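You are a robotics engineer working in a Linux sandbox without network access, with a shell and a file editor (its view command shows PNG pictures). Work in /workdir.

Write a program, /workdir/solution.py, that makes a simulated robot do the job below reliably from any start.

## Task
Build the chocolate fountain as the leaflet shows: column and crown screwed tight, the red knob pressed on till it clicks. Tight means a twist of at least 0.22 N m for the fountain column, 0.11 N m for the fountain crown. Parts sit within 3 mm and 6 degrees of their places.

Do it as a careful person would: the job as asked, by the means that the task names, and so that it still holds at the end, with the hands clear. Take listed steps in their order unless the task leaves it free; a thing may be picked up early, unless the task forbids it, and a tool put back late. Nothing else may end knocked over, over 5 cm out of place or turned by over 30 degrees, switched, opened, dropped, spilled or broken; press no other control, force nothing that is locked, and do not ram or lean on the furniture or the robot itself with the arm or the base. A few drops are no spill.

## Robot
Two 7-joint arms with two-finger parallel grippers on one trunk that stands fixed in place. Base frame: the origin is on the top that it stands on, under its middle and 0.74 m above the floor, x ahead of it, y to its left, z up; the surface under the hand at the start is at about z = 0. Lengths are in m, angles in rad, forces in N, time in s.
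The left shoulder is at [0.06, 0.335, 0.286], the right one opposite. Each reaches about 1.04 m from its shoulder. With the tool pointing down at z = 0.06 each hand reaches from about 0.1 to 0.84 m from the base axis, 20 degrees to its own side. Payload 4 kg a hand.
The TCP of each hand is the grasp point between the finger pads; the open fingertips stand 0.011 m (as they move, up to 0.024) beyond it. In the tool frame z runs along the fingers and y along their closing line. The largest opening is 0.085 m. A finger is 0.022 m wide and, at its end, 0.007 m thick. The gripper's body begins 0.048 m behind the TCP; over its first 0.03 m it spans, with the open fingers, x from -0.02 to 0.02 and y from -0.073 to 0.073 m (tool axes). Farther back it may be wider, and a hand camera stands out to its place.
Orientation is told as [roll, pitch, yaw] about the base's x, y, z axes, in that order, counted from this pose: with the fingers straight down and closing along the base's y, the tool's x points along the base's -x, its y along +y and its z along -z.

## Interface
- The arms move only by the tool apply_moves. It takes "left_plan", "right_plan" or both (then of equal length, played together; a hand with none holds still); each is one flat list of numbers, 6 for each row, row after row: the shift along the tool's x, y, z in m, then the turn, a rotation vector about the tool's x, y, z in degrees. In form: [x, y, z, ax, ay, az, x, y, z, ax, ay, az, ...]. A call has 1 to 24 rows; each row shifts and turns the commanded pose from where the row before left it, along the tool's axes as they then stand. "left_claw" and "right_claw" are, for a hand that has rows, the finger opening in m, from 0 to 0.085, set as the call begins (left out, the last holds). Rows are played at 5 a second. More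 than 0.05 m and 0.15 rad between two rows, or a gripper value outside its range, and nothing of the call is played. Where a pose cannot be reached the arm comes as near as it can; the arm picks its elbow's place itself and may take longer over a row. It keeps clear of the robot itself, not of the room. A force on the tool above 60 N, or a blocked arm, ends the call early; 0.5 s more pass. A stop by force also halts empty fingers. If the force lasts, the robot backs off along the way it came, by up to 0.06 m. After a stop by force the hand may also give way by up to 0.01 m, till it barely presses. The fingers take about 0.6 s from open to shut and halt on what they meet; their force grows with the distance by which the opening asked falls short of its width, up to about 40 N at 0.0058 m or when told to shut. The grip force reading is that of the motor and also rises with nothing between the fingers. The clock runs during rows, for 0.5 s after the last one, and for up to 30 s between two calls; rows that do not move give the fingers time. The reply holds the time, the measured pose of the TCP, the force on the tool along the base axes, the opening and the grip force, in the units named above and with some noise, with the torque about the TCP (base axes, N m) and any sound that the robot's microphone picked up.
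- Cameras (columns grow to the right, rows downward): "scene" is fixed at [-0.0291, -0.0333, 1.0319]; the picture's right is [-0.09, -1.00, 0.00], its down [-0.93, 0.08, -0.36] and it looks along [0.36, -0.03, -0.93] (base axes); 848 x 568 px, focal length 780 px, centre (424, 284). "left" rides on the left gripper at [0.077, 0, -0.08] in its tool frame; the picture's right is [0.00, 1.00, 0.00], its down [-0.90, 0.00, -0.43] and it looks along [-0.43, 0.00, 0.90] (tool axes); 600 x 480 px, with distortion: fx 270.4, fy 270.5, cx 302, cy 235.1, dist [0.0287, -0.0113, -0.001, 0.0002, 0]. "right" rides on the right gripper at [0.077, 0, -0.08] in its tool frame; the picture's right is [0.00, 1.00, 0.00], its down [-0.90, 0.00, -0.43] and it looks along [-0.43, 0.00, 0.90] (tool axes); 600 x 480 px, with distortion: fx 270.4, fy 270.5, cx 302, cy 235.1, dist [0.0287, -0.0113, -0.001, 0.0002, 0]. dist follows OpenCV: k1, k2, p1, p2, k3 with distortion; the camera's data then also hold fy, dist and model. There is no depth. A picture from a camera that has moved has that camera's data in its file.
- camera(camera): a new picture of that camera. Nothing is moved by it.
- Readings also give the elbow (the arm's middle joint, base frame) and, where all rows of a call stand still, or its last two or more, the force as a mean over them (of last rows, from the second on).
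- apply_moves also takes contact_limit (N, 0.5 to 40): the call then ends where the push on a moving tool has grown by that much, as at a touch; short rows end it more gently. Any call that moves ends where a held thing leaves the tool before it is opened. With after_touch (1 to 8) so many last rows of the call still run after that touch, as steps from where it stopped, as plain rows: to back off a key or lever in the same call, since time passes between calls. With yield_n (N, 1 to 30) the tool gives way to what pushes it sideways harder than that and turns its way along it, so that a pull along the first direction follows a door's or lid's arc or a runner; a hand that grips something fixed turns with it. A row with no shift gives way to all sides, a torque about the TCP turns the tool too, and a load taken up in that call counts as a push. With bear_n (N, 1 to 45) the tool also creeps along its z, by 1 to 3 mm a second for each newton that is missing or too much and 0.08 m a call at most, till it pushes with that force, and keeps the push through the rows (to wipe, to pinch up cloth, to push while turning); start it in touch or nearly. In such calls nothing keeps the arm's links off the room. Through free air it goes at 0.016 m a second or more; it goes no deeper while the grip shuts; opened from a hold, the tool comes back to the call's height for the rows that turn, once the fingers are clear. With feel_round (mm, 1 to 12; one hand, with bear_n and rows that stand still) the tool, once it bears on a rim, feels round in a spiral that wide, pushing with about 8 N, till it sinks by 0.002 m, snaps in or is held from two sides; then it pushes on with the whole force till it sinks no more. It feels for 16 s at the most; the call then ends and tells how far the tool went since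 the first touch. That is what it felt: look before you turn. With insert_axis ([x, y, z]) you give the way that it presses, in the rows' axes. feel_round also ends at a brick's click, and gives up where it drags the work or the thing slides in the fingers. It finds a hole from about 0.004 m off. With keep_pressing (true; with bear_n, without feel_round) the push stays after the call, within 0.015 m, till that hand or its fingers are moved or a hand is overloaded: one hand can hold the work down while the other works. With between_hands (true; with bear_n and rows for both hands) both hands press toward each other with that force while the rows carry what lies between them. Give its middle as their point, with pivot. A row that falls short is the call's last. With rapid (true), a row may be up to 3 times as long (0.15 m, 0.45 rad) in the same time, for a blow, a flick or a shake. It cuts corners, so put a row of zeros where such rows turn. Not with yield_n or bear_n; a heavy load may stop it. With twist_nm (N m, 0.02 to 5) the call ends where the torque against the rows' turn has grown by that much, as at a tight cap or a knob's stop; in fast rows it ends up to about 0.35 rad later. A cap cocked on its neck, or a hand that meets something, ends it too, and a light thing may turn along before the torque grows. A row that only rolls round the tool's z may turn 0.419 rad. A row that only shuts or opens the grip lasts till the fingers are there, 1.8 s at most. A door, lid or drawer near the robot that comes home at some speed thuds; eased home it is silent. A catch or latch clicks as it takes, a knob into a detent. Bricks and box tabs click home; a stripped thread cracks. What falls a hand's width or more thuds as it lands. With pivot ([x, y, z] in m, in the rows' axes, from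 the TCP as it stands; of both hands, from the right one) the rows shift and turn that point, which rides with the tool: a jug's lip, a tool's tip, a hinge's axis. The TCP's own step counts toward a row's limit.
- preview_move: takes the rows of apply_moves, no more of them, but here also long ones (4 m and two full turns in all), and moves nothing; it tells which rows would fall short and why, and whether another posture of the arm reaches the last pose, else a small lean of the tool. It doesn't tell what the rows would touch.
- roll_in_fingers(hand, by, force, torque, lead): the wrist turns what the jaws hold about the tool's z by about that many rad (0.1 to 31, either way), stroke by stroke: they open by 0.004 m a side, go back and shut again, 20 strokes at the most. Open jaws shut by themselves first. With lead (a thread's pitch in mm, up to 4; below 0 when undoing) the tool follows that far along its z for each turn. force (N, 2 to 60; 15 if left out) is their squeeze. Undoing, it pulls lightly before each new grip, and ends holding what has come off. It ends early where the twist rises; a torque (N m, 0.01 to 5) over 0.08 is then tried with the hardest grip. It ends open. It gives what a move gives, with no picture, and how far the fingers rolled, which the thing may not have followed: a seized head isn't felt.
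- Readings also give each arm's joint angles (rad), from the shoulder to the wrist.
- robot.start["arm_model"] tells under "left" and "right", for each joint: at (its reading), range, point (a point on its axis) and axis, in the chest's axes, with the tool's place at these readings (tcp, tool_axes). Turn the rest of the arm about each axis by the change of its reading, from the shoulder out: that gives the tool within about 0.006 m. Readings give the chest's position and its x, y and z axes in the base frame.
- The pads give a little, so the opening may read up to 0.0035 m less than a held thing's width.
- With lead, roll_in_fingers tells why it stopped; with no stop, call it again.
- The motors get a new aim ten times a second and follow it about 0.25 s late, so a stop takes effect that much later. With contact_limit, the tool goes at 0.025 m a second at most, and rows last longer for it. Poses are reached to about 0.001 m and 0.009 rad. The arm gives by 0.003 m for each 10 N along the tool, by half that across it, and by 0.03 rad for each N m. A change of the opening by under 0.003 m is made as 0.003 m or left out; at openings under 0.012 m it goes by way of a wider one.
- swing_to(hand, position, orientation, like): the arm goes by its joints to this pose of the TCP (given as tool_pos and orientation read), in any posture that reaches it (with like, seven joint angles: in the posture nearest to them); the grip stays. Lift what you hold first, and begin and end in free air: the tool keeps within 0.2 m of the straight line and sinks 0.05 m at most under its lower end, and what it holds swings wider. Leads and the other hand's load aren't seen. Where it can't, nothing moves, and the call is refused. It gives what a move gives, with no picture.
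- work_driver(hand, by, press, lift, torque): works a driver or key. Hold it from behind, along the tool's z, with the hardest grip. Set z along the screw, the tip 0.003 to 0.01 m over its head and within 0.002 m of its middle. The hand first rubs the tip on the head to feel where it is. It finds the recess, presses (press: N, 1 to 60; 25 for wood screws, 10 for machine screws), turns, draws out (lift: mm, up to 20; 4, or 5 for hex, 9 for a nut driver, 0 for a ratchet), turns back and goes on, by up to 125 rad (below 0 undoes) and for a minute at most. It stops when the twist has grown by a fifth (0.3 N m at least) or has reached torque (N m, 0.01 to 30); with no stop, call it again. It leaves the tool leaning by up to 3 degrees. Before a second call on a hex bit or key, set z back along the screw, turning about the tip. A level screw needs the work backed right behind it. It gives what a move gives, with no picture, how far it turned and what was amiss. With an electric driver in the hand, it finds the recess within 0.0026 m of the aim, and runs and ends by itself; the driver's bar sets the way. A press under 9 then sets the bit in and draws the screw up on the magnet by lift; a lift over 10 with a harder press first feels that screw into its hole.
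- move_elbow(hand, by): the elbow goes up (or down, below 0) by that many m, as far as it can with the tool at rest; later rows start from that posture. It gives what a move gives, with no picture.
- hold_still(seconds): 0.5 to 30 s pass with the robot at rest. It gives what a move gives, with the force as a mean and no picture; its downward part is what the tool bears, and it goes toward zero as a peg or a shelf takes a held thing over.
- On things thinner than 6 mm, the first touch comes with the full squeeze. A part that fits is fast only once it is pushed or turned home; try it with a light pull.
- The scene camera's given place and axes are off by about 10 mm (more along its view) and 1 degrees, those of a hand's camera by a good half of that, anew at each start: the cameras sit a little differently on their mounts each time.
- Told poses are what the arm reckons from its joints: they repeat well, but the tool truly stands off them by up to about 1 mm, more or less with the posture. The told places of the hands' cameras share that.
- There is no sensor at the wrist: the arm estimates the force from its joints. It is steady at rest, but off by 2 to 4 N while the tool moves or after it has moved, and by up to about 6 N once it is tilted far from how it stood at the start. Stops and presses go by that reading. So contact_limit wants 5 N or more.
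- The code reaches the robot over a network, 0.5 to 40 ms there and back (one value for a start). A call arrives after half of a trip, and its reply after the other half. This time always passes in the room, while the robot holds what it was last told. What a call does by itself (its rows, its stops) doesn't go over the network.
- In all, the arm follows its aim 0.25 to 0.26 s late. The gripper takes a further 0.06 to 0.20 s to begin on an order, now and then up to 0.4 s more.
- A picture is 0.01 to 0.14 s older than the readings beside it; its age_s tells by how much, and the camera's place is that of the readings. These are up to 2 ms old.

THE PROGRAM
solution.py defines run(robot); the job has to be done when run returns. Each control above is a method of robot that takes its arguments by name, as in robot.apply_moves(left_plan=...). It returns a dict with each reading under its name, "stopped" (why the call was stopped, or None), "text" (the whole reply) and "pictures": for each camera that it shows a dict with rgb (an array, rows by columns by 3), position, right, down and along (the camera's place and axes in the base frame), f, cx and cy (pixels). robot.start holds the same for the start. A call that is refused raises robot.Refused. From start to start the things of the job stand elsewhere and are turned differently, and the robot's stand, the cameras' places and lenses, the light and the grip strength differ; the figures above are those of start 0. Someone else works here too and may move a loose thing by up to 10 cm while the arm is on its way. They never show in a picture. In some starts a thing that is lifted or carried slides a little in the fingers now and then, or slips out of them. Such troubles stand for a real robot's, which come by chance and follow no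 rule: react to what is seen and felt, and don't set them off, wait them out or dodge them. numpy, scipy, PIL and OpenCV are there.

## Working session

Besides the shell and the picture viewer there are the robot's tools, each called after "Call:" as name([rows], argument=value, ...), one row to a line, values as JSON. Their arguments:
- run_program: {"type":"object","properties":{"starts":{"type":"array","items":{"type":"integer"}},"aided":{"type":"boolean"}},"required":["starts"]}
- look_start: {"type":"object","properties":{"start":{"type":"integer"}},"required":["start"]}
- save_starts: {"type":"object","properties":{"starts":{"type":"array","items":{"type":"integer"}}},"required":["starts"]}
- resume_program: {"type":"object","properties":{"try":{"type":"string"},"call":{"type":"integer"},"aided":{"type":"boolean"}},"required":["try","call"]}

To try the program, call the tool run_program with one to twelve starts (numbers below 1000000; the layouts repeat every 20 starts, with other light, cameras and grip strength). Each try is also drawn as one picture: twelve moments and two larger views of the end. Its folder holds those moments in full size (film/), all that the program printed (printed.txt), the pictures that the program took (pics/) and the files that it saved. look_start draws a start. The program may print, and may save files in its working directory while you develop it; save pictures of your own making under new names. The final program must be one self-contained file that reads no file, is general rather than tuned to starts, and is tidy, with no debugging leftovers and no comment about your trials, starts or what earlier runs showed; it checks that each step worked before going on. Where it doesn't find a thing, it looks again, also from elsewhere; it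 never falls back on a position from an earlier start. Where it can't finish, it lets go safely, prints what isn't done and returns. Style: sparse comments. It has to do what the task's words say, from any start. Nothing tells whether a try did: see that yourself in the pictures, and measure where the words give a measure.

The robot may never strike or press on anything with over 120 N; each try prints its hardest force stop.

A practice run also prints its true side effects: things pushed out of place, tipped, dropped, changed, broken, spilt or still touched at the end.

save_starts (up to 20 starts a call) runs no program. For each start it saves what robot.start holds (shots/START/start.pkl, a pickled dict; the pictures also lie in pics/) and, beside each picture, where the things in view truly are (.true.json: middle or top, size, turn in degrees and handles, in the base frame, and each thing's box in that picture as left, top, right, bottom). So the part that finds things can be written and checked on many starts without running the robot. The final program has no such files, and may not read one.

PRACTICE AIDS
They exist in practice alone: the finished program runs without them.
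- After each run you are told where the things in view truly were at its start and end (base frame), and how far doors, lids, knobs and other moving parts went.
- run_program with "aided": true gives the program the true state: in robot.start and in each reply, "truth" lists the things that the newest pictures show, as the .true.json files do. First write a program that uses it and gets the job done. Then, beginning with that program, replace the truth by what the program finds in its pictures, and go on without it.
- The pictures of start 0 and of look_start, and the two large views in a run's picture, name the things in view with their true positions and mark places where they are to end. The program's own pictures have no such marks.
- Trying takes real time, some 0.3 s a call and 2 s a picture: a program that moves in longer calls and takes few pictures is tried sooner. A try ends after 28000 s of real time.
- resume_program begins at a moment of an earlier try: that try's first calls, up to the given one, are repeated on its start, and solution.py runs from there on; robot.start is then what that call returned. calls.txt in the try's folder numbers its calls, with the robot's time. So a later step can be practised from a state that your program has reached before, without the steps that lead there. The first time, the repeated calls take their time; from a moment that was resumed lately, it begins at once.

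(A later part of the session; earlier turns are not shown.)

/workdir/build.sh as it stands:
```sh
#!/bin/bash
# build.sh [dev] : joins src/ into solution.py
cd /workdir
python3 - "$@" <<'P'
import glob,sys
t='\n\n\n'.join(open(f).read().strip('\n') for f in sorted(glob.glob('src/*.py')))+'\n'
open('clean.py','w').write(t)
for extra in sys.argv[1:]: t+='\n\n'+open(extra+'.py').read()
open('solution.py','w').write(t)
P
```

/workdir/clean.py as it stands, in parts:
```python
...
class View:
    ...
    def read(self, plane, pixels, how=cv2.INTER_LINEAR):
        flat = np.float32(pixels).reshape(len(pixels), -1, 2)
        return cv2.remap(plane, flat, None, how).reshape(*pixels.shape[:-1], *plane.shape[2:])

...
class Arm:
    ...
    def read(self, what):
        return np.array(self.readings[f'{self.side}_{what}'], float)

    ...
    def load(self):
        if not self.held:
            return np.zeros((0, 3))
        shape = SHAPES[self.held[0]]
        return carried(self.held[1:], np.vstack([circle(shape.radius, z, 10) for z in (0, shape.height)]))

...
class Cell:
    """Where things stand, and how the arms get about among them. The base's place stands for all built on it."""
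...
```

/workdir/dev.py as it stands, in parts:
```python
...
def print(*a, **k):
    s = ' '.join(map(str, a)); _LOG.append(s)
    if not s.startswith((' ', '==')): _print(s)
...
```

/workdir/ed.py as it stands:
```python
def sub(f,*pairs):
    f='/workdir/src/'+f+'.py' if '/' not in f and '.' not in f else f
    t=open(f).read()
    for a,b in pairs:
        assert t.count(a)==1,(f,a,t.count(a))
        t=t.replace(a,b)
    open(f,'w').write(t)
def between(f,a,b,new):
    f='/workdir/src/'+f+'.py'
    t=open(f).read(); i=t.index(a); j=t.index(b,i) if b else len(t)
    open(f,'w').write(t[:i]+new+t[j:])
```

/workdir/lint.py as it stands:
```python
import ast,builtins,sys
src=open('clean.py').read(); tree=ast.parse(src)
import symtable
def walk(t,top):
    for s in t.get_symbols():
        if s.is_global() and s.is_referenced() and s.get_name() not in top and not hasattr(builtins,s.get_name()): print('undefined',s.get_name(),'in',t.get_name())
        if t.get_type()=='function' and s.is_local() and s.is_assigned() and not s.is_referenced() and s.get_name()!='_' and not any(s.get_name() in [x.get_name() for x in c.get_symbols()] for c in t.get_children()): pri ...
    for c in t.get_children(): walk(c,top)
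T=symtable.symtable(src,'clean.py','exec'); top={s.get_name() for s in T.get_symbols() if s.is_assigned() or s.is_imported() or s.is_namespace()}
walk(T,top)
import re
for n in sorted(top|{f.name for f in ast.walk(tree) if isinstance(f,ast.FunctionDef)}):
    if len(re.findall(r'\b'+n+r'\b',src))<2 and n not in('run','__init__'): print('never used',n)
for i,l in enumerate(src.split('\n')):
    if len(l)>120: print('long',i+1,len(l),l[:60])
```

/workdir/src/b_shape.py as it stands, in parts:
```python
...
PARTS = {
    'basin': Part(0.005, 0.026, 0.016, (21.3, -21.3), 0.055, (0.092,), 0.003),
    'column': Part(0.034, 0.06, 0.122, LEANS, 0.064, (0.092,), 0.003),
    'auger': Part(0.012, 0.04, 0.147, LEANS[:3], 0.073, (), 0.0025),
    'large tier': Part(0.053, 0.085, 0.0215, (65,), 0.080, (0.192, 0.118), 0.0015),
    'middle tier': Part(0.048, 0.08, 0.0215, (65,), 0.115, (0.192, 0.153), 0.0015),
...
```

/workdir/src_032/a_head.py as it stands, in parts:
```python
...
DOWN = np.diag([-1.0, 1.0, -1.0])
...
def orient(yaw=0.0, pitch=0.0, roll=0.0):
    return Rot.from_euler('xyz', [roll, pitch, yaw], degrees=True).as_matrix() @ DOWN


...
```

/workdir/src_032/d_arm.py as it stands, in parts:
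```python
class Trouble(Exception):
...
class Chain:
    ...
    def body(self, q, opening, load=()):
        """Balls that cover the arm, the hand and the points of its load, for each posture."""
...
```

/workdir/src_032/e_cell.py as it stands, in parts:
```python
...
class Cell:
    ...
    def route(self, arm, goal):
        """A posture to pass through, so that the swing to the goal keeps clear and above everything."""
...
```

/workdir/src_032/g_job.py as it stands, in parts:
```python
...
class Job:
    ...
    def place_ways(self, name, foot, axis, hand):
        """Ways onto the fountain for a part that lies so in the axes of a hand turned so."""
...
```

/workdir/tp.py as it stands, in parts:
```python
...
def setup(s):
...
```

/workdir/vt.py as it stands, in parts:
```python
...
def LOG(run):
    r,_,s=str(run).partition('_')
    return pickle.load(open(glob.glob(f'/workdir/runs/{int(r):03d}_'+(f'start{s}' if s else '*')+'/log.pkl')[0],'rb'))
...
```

```bash
cd /workdir; sed -n 197,215p runs/032_start8/log.txt | cut -c1-220; ./build.sh; cat > t16.py <<'E'
from tp import *
from vt import LOG
L=LOG('32_8'); print(L['states'].keys())
st=L['states'][187]
job=setup(8); cell=job.cell
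cell.places=st['places']; cell.built=st['built']; cell.far,cell.left,cell.fixtures=st['far'],st['left'],st['fixtures']
arm=cell.arms[0]; arm.held=st['held'][0]
q=np.array([ 1.1,0.7,-0.6,1.6,1.4,1.7,-2.3]); arm.readings['right_joint angles']=q; arm.readings['right_grip_width']=0.0527
R=orient(165,65); n='large tier'
plan=cell.plan(arm,job.place_ways(n,*arm.held[1:],R),PARTS[n].opening,'base')
print(plan.posture,np.degrees(Rot.from_matrix(plan.R@DOWN).as_euler('xyz')),plan.points, cell.ceiling)
for i in range(10):
    t=time.time()
    try: print(cell.route(arm,plan.posture),time.time()-t)
    except Trouble as e: print(e)
E
python3 t16.py
```

```text
While trying to put on the large tier: the right arm has no clear way.
== put_on large tier cpu 43
While trying to put on the large tier: the right arm has no clear way.
== put_on large tier cpu 44
  #188 398s r swing<swing<travel p[ 0.3851 -0.1253  0.4079] o[  28.6   -8.6 -133.1] F[2.6, 1.2, -1.4] w0.0527 q[ 0.4  0.3 -0.7  1.4  0.7  1.8 -0.2] dq 0.01 
  #189 404s r swing<swing<travel p[ 0.2698 -0.1229  0.5428] o[  6.5   0.4 -35. ] F[2.5, 0.0, -1.4] w0.0527 q[-0.1 -0.  -0.7  1.1 -0.1  1.9  1.8] dq 0.14 
  #190 407s r swing<swing<travel p[ 0.3912 -0.2626  0.3193] o[  0.1  65.1 -60.1] F[-1.8, 0.4, 1.2] w0.0527 q[-0.7  0.7 -0.5  1.5 -0.5  1.8  2.3] dq 0.03 
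     fit v[39] in_hand<put_on large tier: 0.77 [ 0.3867 -0.2564  0.2808] ax[ 0.008 -0.01 ] err [-0.2 -0.6 -0.2] tilt 1
     fit v[39] in_hand<put_on large tier: 0.81 [ 0.3869 -0.2567  0.2816] ax[ 0.007 -0.008] err [ 0.  -0.9  0.6] tilt 1
     fit v[39] locate<put_on stack4: 0.77 [ 0.2984 -0.0999  0.    ] ax[-0.001  0.003] err [ 0.3 -1.8 -0.5] tilt 0
     fit v[39] seat<put_on stack4: 0.77 [ 0.2984 -0.0998  0.0002] ax[-0.     0.001] err [ 0.4 -1.8 -0.3] tilt 0
     fit v[39] seat<put_on column: 0.73 [ 0.298  -0.099   0.0582] ax[-0.  0.] err [-0.  -1.  -0.3] tilt 0
  #193 411s r go<settle<line_up p[ 0.3007 -0.1046  0.3122] o[  0.5  64.7 -59.5] F[-0.5, -2.2, -1.1] w0.0527 q[-0.5  0.5 -0.6  2.  -0.7  1.4  2.3] 
  #194 415s r lower<put_on<run p[ 0.3018 -0.1054  0.2315] o[  0.4  64.7 -59.6] F[-0.4, -1.6, 0.3] w0.0527 q[-0.4  0.7 -0.6  2.  -0.7  1.2  2.5] 
     fit v[40] in_hand<put_on large tier: 0.86 [ 0.2979 -0.0997  0.1932] ax[ 0.002 -0.006] err [-0.1 -0.8  0.2] tilt 0
     fit v[40] in_hand<put_on large tier: 0.86 [ 0.2979 -0.0997  0.1934] ax[ 0.002 -0.005] err [-0.1 -0.8  0.4] tilt 0
     fit v[40] seat<put_on stack4: 0.50 [ 0.298  -0.0983 -0.    ] ax[-0.001 -0.   ] err [-0.1 -0.3 -0.5] tilt 0
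     fit v[40] seat<put_on column: 0.57 [ 0.2979 -0.0983  0.058 ] ax[-0. -0.] err [-0.2 -0.3 -0.5] tilt 0
  #197 418s r go<settle<line_up p[ 0.3023 -0.1043  0.231 ] o[  0.5  64.7 -59.5] F[-0.9, -2.2, -0.3] w0.0527 q[-0.4  0.7 -0.6  2.  -0.7  1.2  2.5] 
dict_keys([39, 71, 100, 125, 149, 164, 187, 210, 243, 274, 308, 342, 371])
[-1.2     0.6813 -0.997   1.8367 -0.4356  1.4847  2.1535] [ -0.0707  65.2169 -75.0641] [array([ 0.3483, -0.2838,  0.3153]), array([ 0.2996, -0.1076,  0.3153]), array([ 0.2996, -0.1076,  0.1224]), array([ 0.3144, -0.1626,  0.1487]), array([ 0.3144, -0.1626,  0.313 ])] 0.2729324224118863
[ 0.1008 -0.1442 -0.7062  1.0161 -0.4286  0.9468  0.284 ] 0.2402479648590088
[ 0.147   0.1273 -1.1484  0.76    0.2154  1.0098  1.5646] 0.16394591331481934
the right arm has no clear way
[-0.6579 -0.149  -1.8249  0.1349 -0.593   1.942   0.7305] 0.16065692901611328
[-0.7217  0.559  -1.2882  0.8121  0.5591  1.9095  2.0983] 0.16548848152160645
the right arm has no clear way
[ 0.7784  0.187  -0.9565  0.9966  0.5808  1.9349  0.5083] 0.16339635848999023
[ 0.1264 -0.0016 -0.8193  1.2739 -0.0253  1.942   0.5423] 0.1581885814666748
the right arm has no clear way
[-0.5467 -0.1061 -0.8017  1.7044  0.0498  1.942   1.1765] 0.15776443481445312
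```

```bash
cd /workdir; cat > /tmp/e.py <<'E'
from ed import *
between('e_cell','    def route(','    def headroom','''    def route(self, arm, goal):
        """A posture to pass through so that the swing keeps clear and above everything, or None if none is needed."""
        start, obstacles = arm.joints, self.obstacles(arm, parked=False)
        via = (start + goal) / 2
        for count in (1, 300, 300, 300, 300):
            scatter = self.rng.normal(size=(count, 7)) * [0.4, 0.3, 0.3, 0.4, 0.4, 0.5, 0.8]
            vias = (via + scatter * np.linspace(0, 1.5, count)[:, None]).clip(*(arm.chain.limits + [0.1, -0.1]).T)
            paths = np.concatenate([np.linspace(start, vias, 12, axis=1), np.linspace(vias, goal, 12, axis=1)], 1)
            balls, radii = arm.chain.body(paths.reshape(-1, 7), arm.opening, arm.load)
            room = np.minimum(self.room(balls, radii, obstacles), (balls[..., 2] - radii).min(1) + 0.03 - self.ceiling)
            room = room.reshape(count, -1)
            length = np.linalg.norm(vias - start, axis=1) + np.linalg.norm(goal - vias, axis=1)
            best = np.argmin(length + 100 * (0.025 - room).clip(0).sum(1))
            via, least, ends = vias[best], room[best].min(), room[best, [0, -1]].min()
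            if least >= min(0.02, ends) - 0.002:
                return via if count > 1 else None
        if least < min(0.005, ends) - 0.01:
            raise Trouble(f'the {arm.side} arm has no clear way')
        return via

''')
E
PYTHONPATH=/workdir python3 /tmp/e.py; ./build.sh; python3 t16.py | tail -10; python3 lint.py | grep -v ^unused; ./build.sh dev; python3 -c "import solution"
```

```text
[ 0.091  -0.2557 -0.569   0.9855 -0.3549  1.942   0.2812] 0.4877629280090332
[ 0.6323 -0.1312 -0.9945  0.4983  0.2296  1.942  -0.7507] 0.3016831874847412
[-0.9901  0.2174 -1.6336  0.567   0.2909  1.942  -0.1104] 0.29308533668518066
[ 0.4659 -0.0802 -1.2538  1.0835  0.1478  1.942   0.4272] 0.3056039810180664
[-0.6981  0.0622 -0.9275  0.8076 -0.1715  1.853   0.2017] 0.2883267402648926
[-0.2385 -0.0885 -1.5759  1.4268  0.2555  1.7457  0.7099] 0.29358816146850586
[ 0.2528 -0.0661 -0.5962  0.4779  0.2006  1.4483  0.9455] 0.15011048316955566
[-0.3141 -0.0617 -0.9988  1.0153  0.0043  1.6928  0.7795] 0.2941257953643799
[-0.7154 -0.091  -1.1581  0.9321  0.2044  1.5338  0.6456] 0.20072603225708008
[ 0.2177 -0.0719 -0.5169  0.3032 -0.0603  1.7464  0.1258] 0.16111159324645996
```

Call:
run_program(starts=[100,101,102,103,104,105,106,107,108,109])

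```text
start 100: the program ran to its end; ended at 686 s after 379 calls; force stops 0; side effects: none; picture: runs/033_start100/film.png
truly, at the start (base frame, m): fountain base middle [0.412, -0.098, 0.042], turned -91.0 degrees; fountain basin middle [0.404, 0.218, 0.021], turned -92.0 degrees; fountain auger middle [0.329, 0.07, 0.097], turned -92.0 degrees; large fountain tier middle [0.432, -0.391, 0.02], turned -91.0 degrees; middle fountain tier middle [0.303, -0.265, 0.02], turned -91.0 degrees; small fountain tier middle [0.287, -0.41, 0.02], turned -91.0 degrees; fountain column middle [0.439, 0.066, 0.079], turned -92.0 degrees; fountain crown middle [0.263, 0.262, 0.019], turned -92.0 degrees; auger knob middle [0.259, 0.162, 0.016], turned -92.0 degrees; leaflet middle [0.644, -0.198, 0.133], turned -89.0 degrees; tier tray middle [0.372, -0.336, 0.006], turned -91.0 degrees; basin tray middle [0.363, 0.174, 0.017], turned -92.0 degrees; checked tea towel middle [0.658, -0.597, 0.023], its own corners [[0.548, -0.538, 0.001], [0.614, -0.687, 0.001], [0.705, -0.733, 0.019], [0.664, -0.437, 0.001]], 23% lying open
truly, at the end (base frame, m): fountain base middle [0.412, -0.098, 0.042], turned -91.0 degrees; fountain basin middle [0.412, -0.098, 0.072], turned 55.0 degrees; fountain auger middle [0.411, -0.099, 0.163], turned -107.0 degrees; large fountain tier middle [0.412, -0.098, 0.096], turned -76.0 degrees; middle fountain tier middle [0.412, -0.099, 0.131], turned -106.0 degrees; small fountain tier middle [0.412, -0.099, 0.166], turned -61.0 degrees; fountain column middle [0.412, -0.098, 0.133], turned -174.0 degrees; fountain crown middle [0.412, -0.098, 0.213], turned 163.0 degrees; auger knob middle [0.411, -0.099, 0.255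], turned 0.0 degrees
The fountain is built.
calls 379 looks 73 cpu 54

start 101: the program ran to its end; ended at 853 s after 483 calls; force stops 0; side effects: none; picture: runs/033_start101/film.png
truly, at the start (base frame, m): fountain base middle [0.35, -0.052, 0.042], turned -97.0 degrees; fountain basin middle [0.395, 0.265, 0.021], turned -89.0 degrees; fountain auger middle [0.326, 0.114, 0.097], turned -89.0 degrees; large fountain tier middle [0.377, -0.374, 0.02], turned -94.0 degrees; middle fountain tier middle [0.255, -0.24, 0.02], turned -94.0 degrees; small fountain tier middle [0.231, -0.384, 0.02], turned -94.0 degrees; fountain column middle [0.436, 0.116, 0.079], turned -89.0 degrees; fountain crown middle [0.251, 0.304, 0.019], turned -89.0 degrees; auger knob middle [0.252, 0.204, 0.016], turned -89.0 degrees; leaflet middle [0.636, -0.163, 0.133], turned -90.0 degrees; basin tray middle [0.355, 0.22, 0.017], turned -89.0 degrees; tier tray middle [0.321, -0.315, 0.006], turned -94.0 degrees
truly, at the end (base frame, m): fountain base middle [0.35, -0.052, 0.042], turned -103.0 degrees; fountain basin middle [0.351, -0.052, 0.072], turned 78.0 degrees; fountain auger middle [0.351, -0.052, 0.163], turned -151.0 degrees; large fountain tier middle [0.35, -0.052, 0.096], turned -93.0 degrees; middle fountain tier middle [0.35, -0.052, 0.131], turned -133.0 degrees; small fountain tier middle [0.351, -0.052, 0.166], turned -49.0 degrees; fountain column middle [0.35, -0.052, 0.133], turned -179.0 degrees; fountain crown middle [0.35, -0.052, 0.213], turned 178.0 degrees; auger knob middle [0.351, -0.052, 0.255], turned -75.0 degrees
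While trying to screw the column tight: the column is not tight yet.
While trying to screw the column tight: the column is not tight yet.
While trying to put on the knob: the knob has been moved.
The fountain is built.
calls 483 looks 77 cpu 53

start 102: the program ran to its end; ended at 655 s after 356 calls; force stops 0; side effects: none; picture: runs/033_start102/film.png
truly, at the start (base frame, m): fountain base middle [0.314, -0.008, 0.042], turned -112.0 degrees; fountain basin middle [0.365, 0.31, 0.021], turned -90.0 degrees; fountain auger middle [0.295, 0.16, 0.097], turned -90.0 degrees; large fountain tier middle [0.375, -0.326, 0.02], turned -79.0 degrees; middle fountain tier middle [0.224, -0.226, 0.02], turned -79.0 degrees; small fountain tier middle [0.236, -0.372, 0.02], turned -79.0 degrees; fountain column middle [0.405, 0.16, 0.079], turned -90.0 degrees; fountain crown middle [0.222, 0.35, 0.019], turned -90.0 degrees; auger knob middle [0.222, 0.25, 0.016], turned -90.0 degrees; leaflet middle [0.59, -0.005, 0.133], turned -90.0 degrees; basin tray middle [0.325, 0.265, 0.017], turned -90.0 degrees; tier tray middle [0.306, -0.282, 0.006], turned -79.0 degrees
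truly, at the end (base frame, m): fountain base middle [0.314, -0.008, 0.042], turned -112.0 degrees; fountain basin middle [0.314, -0.007, 0.072], turned 105.0 degrees; fountain auger middle [0.314, -0.007, 0.163], turned -105.0 degrees; large fountain tier middle [0.314, -0.008, 0.096], turned -96.0 degrees; middle fountain tier middle [0.314, -0.007, 0.131], turned -111.0 degrees; small fountain tier middle [0.315, -0.008, 0.166], turned -51.0 degrees; fountain column middle [0.314, -0.008, 0.133], turned -173.0 degrees; fountain crown middle [0.314, -0.008, 0.213], turned -61.0 degrees; auger knob middle [0.314, -0.007, 0.255], turned 0.0 degrees
The fountain is built.
calls 356 looks 71 cpu 55

start 103: the program ran to its end; ended at 669 s after 376 calls; force stops 0; side effects: none; picture: runs/033_start103/film.png
truly, at the start (base frame, m): fountain base middle [0.347, 0.018, 0.042], turned -94.0 degrees; fountain basin middle [0.356, 0.362, 0.021], turned -89.0 degrees; fountain auger middle [0.287, 0.211, 0.097], turned -89.0 degrees; large fountain tier middle [0.344, -0.301, 0.02], turned -98.0 degrees; middle fountain tier middle [0.232, -0.159, 0.02], turned -98.0 degrees; small fountain tier middle [0.198, -0.301, 0.02], turned -98.0 degrees; fountain column middle [0.397, 0.212, 0.079], turned -89.0 degrees; fountain crown middle [0.212, 0.4, 0.019], turned -89.0 degrees; auger knob middle [0.213, 0.3, 0.016], turned -89.0 degrees; leaflet middle [0.588, 0.028, 0.133], turned -90.0 degrees; basin tray middle [0.316, 0.316, 0.017], turned -89.0 degrees; tier tray middle [0.292, -0.238, 0.006], turned -98.0 degrees
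truly, at the end (base frame, m): fountain base middle [0.347, 0.018, 0.042], turned -95.0 degrees; fountain basin middle [0.346, 0.019, 0.072], turned 149.0 degrees; fountain auger middle [0.346, 0.019, 0.163], turned -119.0 degrees; large fountain tier middle [0.346, 0.018, 0.096], turned -99.0 degrees; middle fountain tier middle [0.347, 0.018, 0.131], turned -144.0 degrees; small fountain tier middle [0.347, 0.019, 0.166], turned -84.0 degrees; fountain column middle [0.347, 0.018, 0.133], turned -158.0 degrees; fountain crown middle [0.347, 0.018, 0.213], turned -76.0 degrees; auger knob middle [0.346, 0.019, 0.255], turned -74.0 degrees
The fountain is built.
calls 376 looks 71 cpu 53

start 104: the program ran to its end; ended at 670 s after 364 calls; force stops 0; side effects: none; picture: runs/033_start104/film.png
truly, at the start (base frame, m): fountain base middle [0.326, -0.052, 0.042], turned -66.0 degrees; fountain basin middle [0.415, 0.26, 0.021], turned -90.0 degrees; fountain auger middle [0.345, 0.11, 0.097], turned -90.0 degrees; large fountain tier middle [0.368, -0.399, 0.02], turned -85.0 degrees; middle fountain tier middle [0.229, -0.285, 0.02], turned -85.0 degrees; small fountain tier middle [0.225, -0.43, 0.02], turned -85.0 degrees; fountain column middle [0.455, 0.11, 0.079], turned -90.0 degrees; fountain crown middle [0.272, 0.3, 0.019], turned -90.0 degrees; auger knob middle [0.272, 0.2, 0.016], turned -90.0 degrees; basin tray middle [0.375, 0.215, 0.017], turned -90.0 degrees; leaflet middle [0.646, -0.062, 0.133], turned -90.0 degrees; tier tray middle [0.304, -0.349, 0.006], turned -85.0 degrees; checked tea towel middle [0.658, -0.547, 0.023], its own corners [[0.548, -0.488, 0.001], [0.614, -0.637, 0.001], [0.705, -0.683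, 0.019], [0.664, -0.387, 0.001]], 23% lying open
truly, at the end (base frame, m): fountain base middle [0.326, -0.052, 0.042], turned -67.0 degrees; fountain basin middle [0.325, -0.051, 0.072], turned 103.0 degrees; fountain auger middle [0.326, -0.051, 0.163], turned -135.0 degrees; large fountain tier middle [0.326, -0.052, 0.096], turned -86.0 degrees; middle fountain tier middle [0.326, -0.052, 0.131], turned -56.0 degrees; small fountain tier middle [0.326, -0.052, 0.166], turned -41.0 degrees; fountain column middle [0.326, -0.052, 0.133], turned 171.0 degrees; fountain crown middle [0.326, -0.052, 0.213], turned -165.0 degrees; auger knob middle [0.326, -0.051, 0.255], turned -30.0 degrees
While trying to put on the small tier: the small tier has been moved.
The fountain is built.
calls 364 looks 73 cpu 54

start 105: the program ran to its end; ended at 756 s after 388 calls; force stops 0; side effects: none; picture: runs/033_start105/film.png
truly, at the start (base frame, m): fountain base middle [0.395, -0.117, 0.042], turned -102.0 degrees; fountain basin middle [0.415, 0.21, 0.021], turned -90.0 degrees; fountain auger middle [0.345, 0.06, 0.097], turned -90.0 degrees; large fountain tier middle [0.385, -0.432, 0.02], turned -79.0 degrees; middle fountain tier middle [0.234, -0.335, 0.02], turned -79.0 degrees; small fountain tier middle [0.247, -0.48, 0.02], turned -79.0 degrees; fountain column middle [0.455, 0.06, 0.079], turned -90.0 degrees; fountain crown middle [0.272, 0.25, 0.019], turned -90.0 degrees; auger knob middle [0.272, 0.15, 0.016], turned -90.0 degrees; basin tray middle [0.375, 0.165, 0.017], turned -90.0 degrees; leaflet middle [0.641, -0.088, 0.133], turned -90.0 degrees; tier tray middle [0.316, -0.39, 0.006], turned -79.0 degrees
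truly, at the end (base frame, m): fountain base middle [0.395, -0.117, 0.042], turned -104.0 degrees; fountain basin middle [0.395, -0.117, 0.072], turned 62.0 degrees; fountain auger middle [0.395, -0.117, 0.163], turned -105.0 degrees; large fountain tier middle [0.395, -0.117, 0.096], turned 141.0 degrees; middle fountain tier middle [0.395, -0.118, 0.131], turned 116.0 degrees; small fountain tier middle [0.394, -0.117, 0.166], turned -35.0 degrees; fountain column middle [0.395, -0.117, 0.133], turned -172.0 degrees; fountain crown middle [0.395, -0.117, 0.213], turned 159.0 degrees; auger knob middle [0.395, -0.117, 0.255], turned -15.0 degrees
While trying to put on the small tier: the small tier slipped from the fingers.
The fountain is built.
calls 388 looks 76 cpu 58

start 106: the program ran to its end; ended at 706 s after 387 calls; force stops 0; side effects: none; picture: runs/033_start106/film.png
truly, at the start (base frame, m): fountain base middle [0.282, 0.037, 0.042], turned -100.0 degrees; fountain basin middle [0.365, 0.36, 0.021], turned -90.0 degrees; fountain auger middle [0.295, 0.21, 0.097], turned -90.0 degrees; large fountain tier middle [0.381, -0.284, 0.02], turned -87.0 degrees; middle fountain tier middle [0.245, -0.166, 0.02], turned -87.0 degrees; small fountain tier middle [0.237, -0.312, 0.02], turned -87.0 degrees; fountain column middle [0.405, 0.21, 0.079], turned -90.0 degrees; fountain crown middle [0.222, 0.4, 0.019], turned -90.0 degrees; auger knob middle [0.222, 0.3, 0.016], turned -90.0 degrees; leaflet middle [0.59, 0.058, 0.133], turned -90.0 degrees; basin tray middle [0.325, 0.315, 0.017], turned -90.0 degrees; tier tray middle [0.318, -0.232, 0.006], turned -87.0 degrees
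truly, at the end (base frame, m): fountain base middle [0.282, 0.037, 0.042], turned -100.0 degrees; fountain basin middle [0.282, 0.037, 0.072], turned -165.0 degrees; fountain auger middle [0.282, 0.037, 0.163], turned -105.0 degrees; large fountain tier middle [0.282, 0.037, 0.096], turned -103.0 degrees; middle fountain tier middle [0.283, 0.037, 0.131], turned -118.0 degrees; small fountain tier middle [0.283, 0.038, 0.166], turned -49.0 degrees; fountain column middle [0.282, 0.037, 0.133], turned 171.0 degrees; fountain crown middle [0.282, 0.037, 0.213], turned -121.0 degrees; auger knob middle [0.282, 0.037, 0.255], turned -90.0 degrees
While trying to put on the small tier: the small tier slipped from the fingers.
The fountain is built.
calls 387 looks 76 cpu 58

start 107: the program ran to its end; ended at 9 s after 4 calls; force stops 0; side effects: none; picture: runs/033_start107/film.png
truly, at the start (base frame, m): fountain base middle [0.301, -0.031, 0.042], turned -89.0 degrees; fountain basin middle [0.365, 0.31, 0.021], turned -90.0 degrees; fountain auger middle [0.295, 0.16, 0.097], turned -90.0 degrees; large fountain tier middle [0.379, -0.33, 0.02], turned -85.0 degrees; middle fountain tier middle [0.239, -0.215, 0.02], turned -85.0 degrees; small fountain tier middle [0.236, -0.361, 0.02], turned -85.0 degrees; fountain column middle [0.405, 0.16, 0.079], turned -90.0 degrees; fountain crown middle [0.222, 0.35, 0.019], turned -90.0 degrees; auger knob middle [0.222, 0.25, 0.016], turned -90.0 degrees; basin tray middle [0.325, 0.265, 0.017], turned -90.0 degrees; leaflet middle [0.6, 0.007, 0.133], turned -90.0 degrees; tier tray middle [0.315, -0.28, 0.006], turned -85.0 degrees
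truly, at the end (base frame, m): fountain base middle [0.301, -0.031, 0.042], turned -89.0 degrees; fountain basin middle [0.365, 0.31, 0.021], turned -90.0 degrees; fountain auger middle [0.295, 0.16, 0.097], turned -90.0 degrees; large fountain tier middle [0.379, -0.33, 0.02], turned -85.0 degrees; middle fountain tier middle [0.239, -0.215, 0.02], turned -85.0 degrees; small fountain tier middle [0.236, -0.361, 0.02], turned -85.0 degrees; fountain column middle [0.405, 0.16, 0.079], turned -90.0 degrees; fountain crown middle [0.222, 0.35, 0.019], turned -90.0 degrees; auger knob middle [0.222, 0.25, 0.016], turned -90.0 degrees; basin tray middle [0.325, 0.265, 0.017], turned -90.0 degrees
REFUSED swing_to it found no way there; nothing moved {'hand': 'left', 'position': [0.19816129810812105, 0.2839837804351605, 0.3711634435204215], 'like': [1.4903852715186723, 0.26959398892592434, -0.15567081491460733, 2.20496734034656, 0.5021679727796027, 1.94204, 0.8910576470066919], 'orientation': [1.1648518225570363, -0.9130865336173357, -0.210827008584699]}
Stopped: a move was refused: it found no way there; nothing moved. Not done: put on the basin, put on the column, screw the column tight, put on the auger, put on the large tier, put on the middle tier, put on the small tier, put on the crown, screw the crown tight, put on the knob, press the knob home.
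REFUSED swing_to it found no way there; nothing moved {'hand': 'left', 'position': [0.06420923637930803, 0.3092273728438695, 0.35432749386953666], 'like': [1.073441216412737, 0.5384824732722499, -0.08916476902139664, 2.2275509658003085, -0.02226683939132007, 1.94204, -0.07473134831628891], 'orientation': [-1.3303968344954398, -1.5493831971158047, -2.939796030521357]}
The hands are not clear: a move was refused: it found no way there; nothing moved.
calls 2 looks 0 cpu 0

start 108: the program ran to its end; ended at 661 s after 364 calls; force stops 0; side effects: none; picture: runs/033_start108/film.png
truly, at the start (base frame, m): fountain base middle [0.298, -0.098, 0.042], turned -105.0 degrees; fountain basin middle [0.345, 0.218, 0.021], turned -94.0 degrees; fountain auger middle [0.265, 0.073, 0.097], turned -94.0 degrees; large fountain tier middle [0.356, -0.433, 0.02], turned -93.0 degrees; middle fountain tier middle [0.233, -0.301, 0.02], turned -93.0 degrees; small fountain tier middle [0.21, -0.445, 0.02], turned -93.0 degrees; fountain column middle [0.375, 0.066, 0.079], turned -94.0 degrees; fountain crown middle [0.204, 0.267, 0.019], turned -94.0 degrees; auger knob middle [0.198, 0.167, 0.016], turned -94.0 degrees; leaflet middle [0.592, -0.109, 0.133], turned -92.0 degrees; basin tray middle [0.302, 0.176, 0.017], turned -94.0 degrees; tier tray middle [0.299, -0.375, 0.006], turned -93.0 degrees
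truly, at the end (base frame, m): fountain base middle [0.298, -0.098, 0.042], turned -105.0 degrees; fountain basin middle [0.297, -0.097, 0.072], turned -141.0 degrees; fountain auger middle [0.298, -0.098, 0.163], turned -138.0 degrees; large fountain tier middle [0.297, -0.098, 0.096], turned -109.0 degrees; middle fountain tier middle [0.298, -0.098, 0.131], turned -109.0 degrees; small fountain tier middle [0.298, -0.097, 0.166], turned -34.0 degrees; fountain column middle [0.298, -0.098, 0.133], turned -147.0 degrees; fountain crown middle [0.298, -0.098, 0.213], turned -77.0 degrees; auger knob middle [0.298, -0.098, 0.255], turned -33.0 degrees
While trying to put on the crown: the crown has been moved.
The fountain is built.
calls 364 looks 73 cpu 53

start 109: the program ran to its end; ended at 651 s after 352 calls; force stops 0; side effects: none; picture: runs/033_start109/film.png
truly, at the start (base frame, m): fountain base middle [0.388, -0.052, 0.042], turned -105.0 degrees; fountain basin middle [0.405, 0.274, 0.021], turned -89.0 degrees; fountain auger middle [0.339, 0.122, 0.097], turned -89.0 degrees; large fountain tier middle [0.383, -0.381, 0.02], turned -85.0 degrees; middle fountain tier middle [0.244, -0.267, 0.02], turned -85.0 degrees; small fountain tier middle [0.241, -0.413, 0.02], turned -85.0 degrees; fountain column middle [0.449, 0.125, 0.079], turned -89.0 degrees; fountain crown middle [0.261, 0.31, 0.019], turned -89.0 degrees; auger knob middle [0.263, 0.21, 0.016], turned -89.0 degrees; basin tray middle [0.366, 0.228, 0.017], turned -89.0 degrees; leaflet middle [0.636, -0.045, 0.133], turned -90.0 degrees; tier tray middle [0.319, -0.331, 0.006], turned -85.0 degrees
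truly, at the end (base frame, m): fountain base middle [0.388, -0.052, 0.042], turned -105.0 degrees; fountain basin middle [0.388, -0.052, 0.072], turned 77.0 degrees; fountain auger middle [0.388, -0.052, 0.163], turned -178.0 degrees; large fountain tier middle [0.388, -0.052, 0.096], turned -70.0 degrees; middle fountain tier middle [0.388, -0.053, 0.131], turned -101.0 degrees; small fountain tier middle [0.388, -0.052, 0.166], turned -41.0 degrees; fountain column middle [0.388, -0.052, 0.133], turned -171.0 degrees; fountain crown middle [0.388, -0.052, 0.213], turned 167.0 degrees; auger knob middle [0.388, -0.052, 0.255], turned 1.0 degrees
The fountain is built.
calls 352 looks 71 cpu 54
```

```bash
cd /workdir; cat runs/033_start107/log.txt | cut -c1-250; cat runs/033_start107/calls.txt | cut -c1-300; python3 summ.py 33 x
```

```text
  #1 3s l swing<swing<park p[0.291  0.259  0.3963] o[ 19.2 -29.2  11.6] F[1.2, -0.4, -0.2] w0.0851 q[ 1.9 -0.3  0.6  1.9  0.7  1.8  1.6] dq 0.07 
REFUSED swing_to it found no way there; nothing moved {'hand': 'left', 'position': [0.19816129810812105, 0.2839837804351605, 0.3711634435204215], 'like': [1.4903852715186723, 0.26959398892592434, -0.15567081491460733, 2.20496734034656, 0.502167972779
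Stopped: a move was refused: it found no way there; nothing moved. Not done: put on the basin, put on the column, screw the column tight, put on the auger, put on the large tier, put on the middle tier, put on the small tier, put on the crown, screw 
  #2 9s r swing<swing<park p[ 0.2511 -0.4794  0.4504] o[ -0.1   0.2 180. ] F[-1.2, -1.0, 1.6] w0.0851 q[-0.7 -0.2 -0.   1.5 -0.   1.8  0.7] dq 0.03 
REFUSED swing_to it found no way there; nothing moved {'hand': 'left', 'position': [0.06420923637930803, 0.3092273728438695, 0.35432749386953666], 'like': [1.073441216412737, 0.5384824732722499, -0.08916476902139664, 2.2275509658003085, -0.0222668393
The hands are not clear: a move was refused: it found no way there; nothing moved.
calls 2 looks 0 cpu 0
1 3.0 s swing_to
2 8.8 s swing_to
## 033_start100 ['The fountain is built.', 'calls 379 looks 73 cpu 54']
     12.5 0.65  12.4 0.45  heard: snap@press 20.1 | inserts 9 | low [(0.43, 'v[61]', 'seat<insert', 'column'), (0.52, 'v[53]', 'seat<put_on', 'stack6'), (0.53, 'v[37]', 'seat<put_on', 'stack4'), (0.54, 'v[38]', 'seat<put_on', 'stack4')]
## 033_start101 ['The fountain is built.', 'calls 483 looks 77 cpu 53']
    186 While trying to screw the column tight: the column is not tight yet.
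    249 While trying to screw the column tight: the column is not tight yet.
    494 While trying to put on the knob: the knob has been moved.
     12.5 0.07 -0.08 0.04 0.14  0.4 -0.01 0.05 -0.02 0.00  0.4 0.22 0.39  12.4 0.53  heard: snap@press 20.2 | inserts 7 | low [(0.22, 'v[68]', 'locate<pick', 'knob'), (0.54, 'v[41]', 'seat<insert', 'column'), (0.54, 'v[41]', 'seat<insert', 'stack4'), (0.57, 'v[40]', 'seat<put_on', 'column')]
## 033_start102 ['The fountain is built.', 'calls 356 looks 71 cpu 55']
     12.5 0.46  12.4 0.37  heard: snap@press 31.5 | inserts 7 | low [(0.47, 'v[35]', 'seat<put_on', 'stack4'), (0.49, 'v[37]', 'seat<insert', 'column'), (0.51, 'v[36]', 'seat<put_on', 'stack4'), (0.52, 'v[67]', 'seat<put_on', 'auger')]
## 033_start103 ['The fountain is built.', 'calls 376 looks 71 cpu 53']
     12.5 0.08 0.42  12.4 0.47  heard: snap@press 31.1 | inserts 7 | low [(0.51, 'v[37]', 'seat<insert', 'stack4'), (0.51, 'v[59]', 'seat<insert', 'column'), (0.54, 'v[35]', 'seat<put_on', 'column'), (0.54, 'v[37]', 'seat<insert', 'column')]
## 033_start104 ['The fountain is built.', 'calls 364 looks 73 cpu 54']
    264 While trying to put on the small tier: the small tier has been moved.
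     12.7 0.51  12.4 0.35  heard: snap@press 20.4 | inserts 7 | low [(0.1, 'v[48]', 'locate<pick', 'tier'), (0.5, 'v[70]', 'seat<insert', 'auger'), (0.51, 'v[35]', 'seat<put_on', 'stack4'), (0.51, 'v[69]', 'seat<put_on', 'auger')]
## 033_start105 ['The fountain is built.', 'calls 388 looks 76 cpu 58']
    276   #243 493s r go<rise<pick p[ 0.2395 -0.4854  0.2132] o[   0
    277 While trying to put on the small tier: the small tier slipped from the fingers.
     13.0 0.59 S S S S  12.2 0.50  heard: snap@press 19.6 | inserts 7 | low [(0.47, 'v[64]', 'seat<insert', 'column'), (0.54, 'v[10]', 'locate<check_on', 'auger'), (0.55, 'v[35]', 'seat<put_on', 'stack4'), (0.57, 'v[10]', 'locate<check_on', 'tier')]
## 033_start106 ['The fountain is built.', 'calls 387 looks 76 cpu 58']
    274   #236 444s r go<rise<pick p[ 0.2367 -0.3229  0.2304] o[  0.
    275 While trying to put on the small tier: the small tier slipped from the fingers.
     12.7 0.49 heard: thud@go -0.6 S S S S  12.4 0.25 0.76  heard: snap@press 19.1 | inserts 7 | low [(0.0, 'v[39]', 'locate<check_on', 'knob'), (0.52, 'v[47]', 'locate<check_on', 'knob'), (0.52, 'v[52]', 'locate<check_on', 'knob'), (0.53, 'v[43]', 'seat<put_on', 'stack5')]
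## 033_start107 ['Stopped: a move was refused: it found no way there; nothing moved. Not done: put on the basin, put on the column, screw the column tight, put on the auger, put on the large tier, put on the middle tier, put on the small tier, put on the crown, screw the crown tight, put on the knob, press the knob home.', 'The hands are not clear: a move was refused: it found no way there; nothing moved.', 'calls 2 looks 0 cpu 0']
    1 REFUSED swing_to it found no way there; nothing moved {'hand': 'left', 'position': [0.19816129810812105, 0.2839837804351605, 0.3711634435204215], 'lik
    4 REFUSED swing_to it found no way there; nothing moved {'hand': 'left', 'position': [0.06420923637930803, 0.3092273728438695, 0.35432749386953666], 'li
     | inserts 0 | low []
## 033_start108 ['The fountain is built.', 'calls 364 looks 73 cpu 53']
    297 While trying to put on the crown: the crown has been moved.
     12.5 0.53  12.4 0.56  heard: snap@press 32.1 | inserts 7 | low [(0.2, 'v[55]', 'locate<pick', 'crown'), (0.44, 'v[61]', 'seat<insert', 'column'), (0.53, 'v[60]', 'seat<put_on', 'column'), (0.55, 'v[37]', 'seat<insert', 'column')]
## 033_start109 ['The fountain is built.', 'calls 352 looks 71 cpu 54']
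     12.5 0.47  12.4 0.37  heard: snap@press 19.7 | inserts 7 | low [(0.0, 'v[59]', 'seat<insert', 'column'), (0.54, 'v[31]', 'locate<check_on', 'knob'), (0.55, 'v[37]', 'seat<insert', 'column'), (0.57, 'v[10]', 'locate<check_on', 'auger')]
```

Call:
save_starts(starts=[107])

```text
shots/107: start.pkl, pics/000_scene.true.json, pics/000_right.true.json, pics/000_left.true.json
```

```bash
cd /workdir; cat > t17.py <<'E'
import pickle,time,sys,types,glob
exec(open('clean.py').read())
np.set_printoptions(precision=2,suppress=True,linewidth=200)
for s in sorted(int(d.split('/')[1]) for d in glob.glob('shots/*')):
    st=pickle.load(open(f'shots/{s}/start.pkl','rb')); cell=Cell(types.SimpleNamespace(start=st))
    out=[]
    for arm in cell.arms:
        p,R=arm.pose
        b,r=arm.chain.body(np.linspace(arm.joints,cell.rests[arm],12),0.085)
        room=cell.room(b,r,cell.obstacles(arm,parked=False)); low=(b[...,2]-r).min(1)+0.03-cell.ceiling
        try: via=cell.route(arm,cell.rests[arm])
        except Trouble as e: via=e
        out.append(f'{arm.side[0]} {p} q{arm.joints} room {room.min():.3f} {low.min():.3f} via {via}')
    print(s,*out,sep='\n   ') if s==107 or 'via [' in ''.join(out) else None
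print(cell.rests.values(), cell.arms[0].chain.limits.T)
E
python3 t17.py
```

```text
11
   r [ 0.37 -0.06  0.36] q[ 0.56  0.25 -0.21  1.42  0.05  1.48  2.37] room 0.144 0.156 via None
   l [0.38 0.26 0.36] q[ 2.2  -0.63  1.23  1.68  0.59  1.68  2.16] room -0.184 0.140 via [0.91 0.46 0.63 1.46 0.2  0.68 2.56]
107
   r [ 0.36 -0.11  0.36] q[ 0.27  0.15 -0.41  1.53  0.06  1.46  2.45] room 0.195 0.158 via None
   l [0.47 0.28 0.28] q[ 2.37 -0.84  1.43  1.66  0.83  1.62  2.18] room -0.229 0.087 via [2.57 0.32 0.53 1.25 0.64 1.68 1.59]
dict_values([array([-0.67, -0.16,  0.  ,  1.54,  0.  ,  1.76,  0.67]), array([ 0.1 , -0.28,  0.  ,  1.63,  0.  ,  1.79, -0.11])]) [[-3.05 -2.2  -3.05  0.03 -3.05 -2.04 -3.05]
 [ 3.05  2.2   3.05  2.53  3.05  2.04  3.05]]
```

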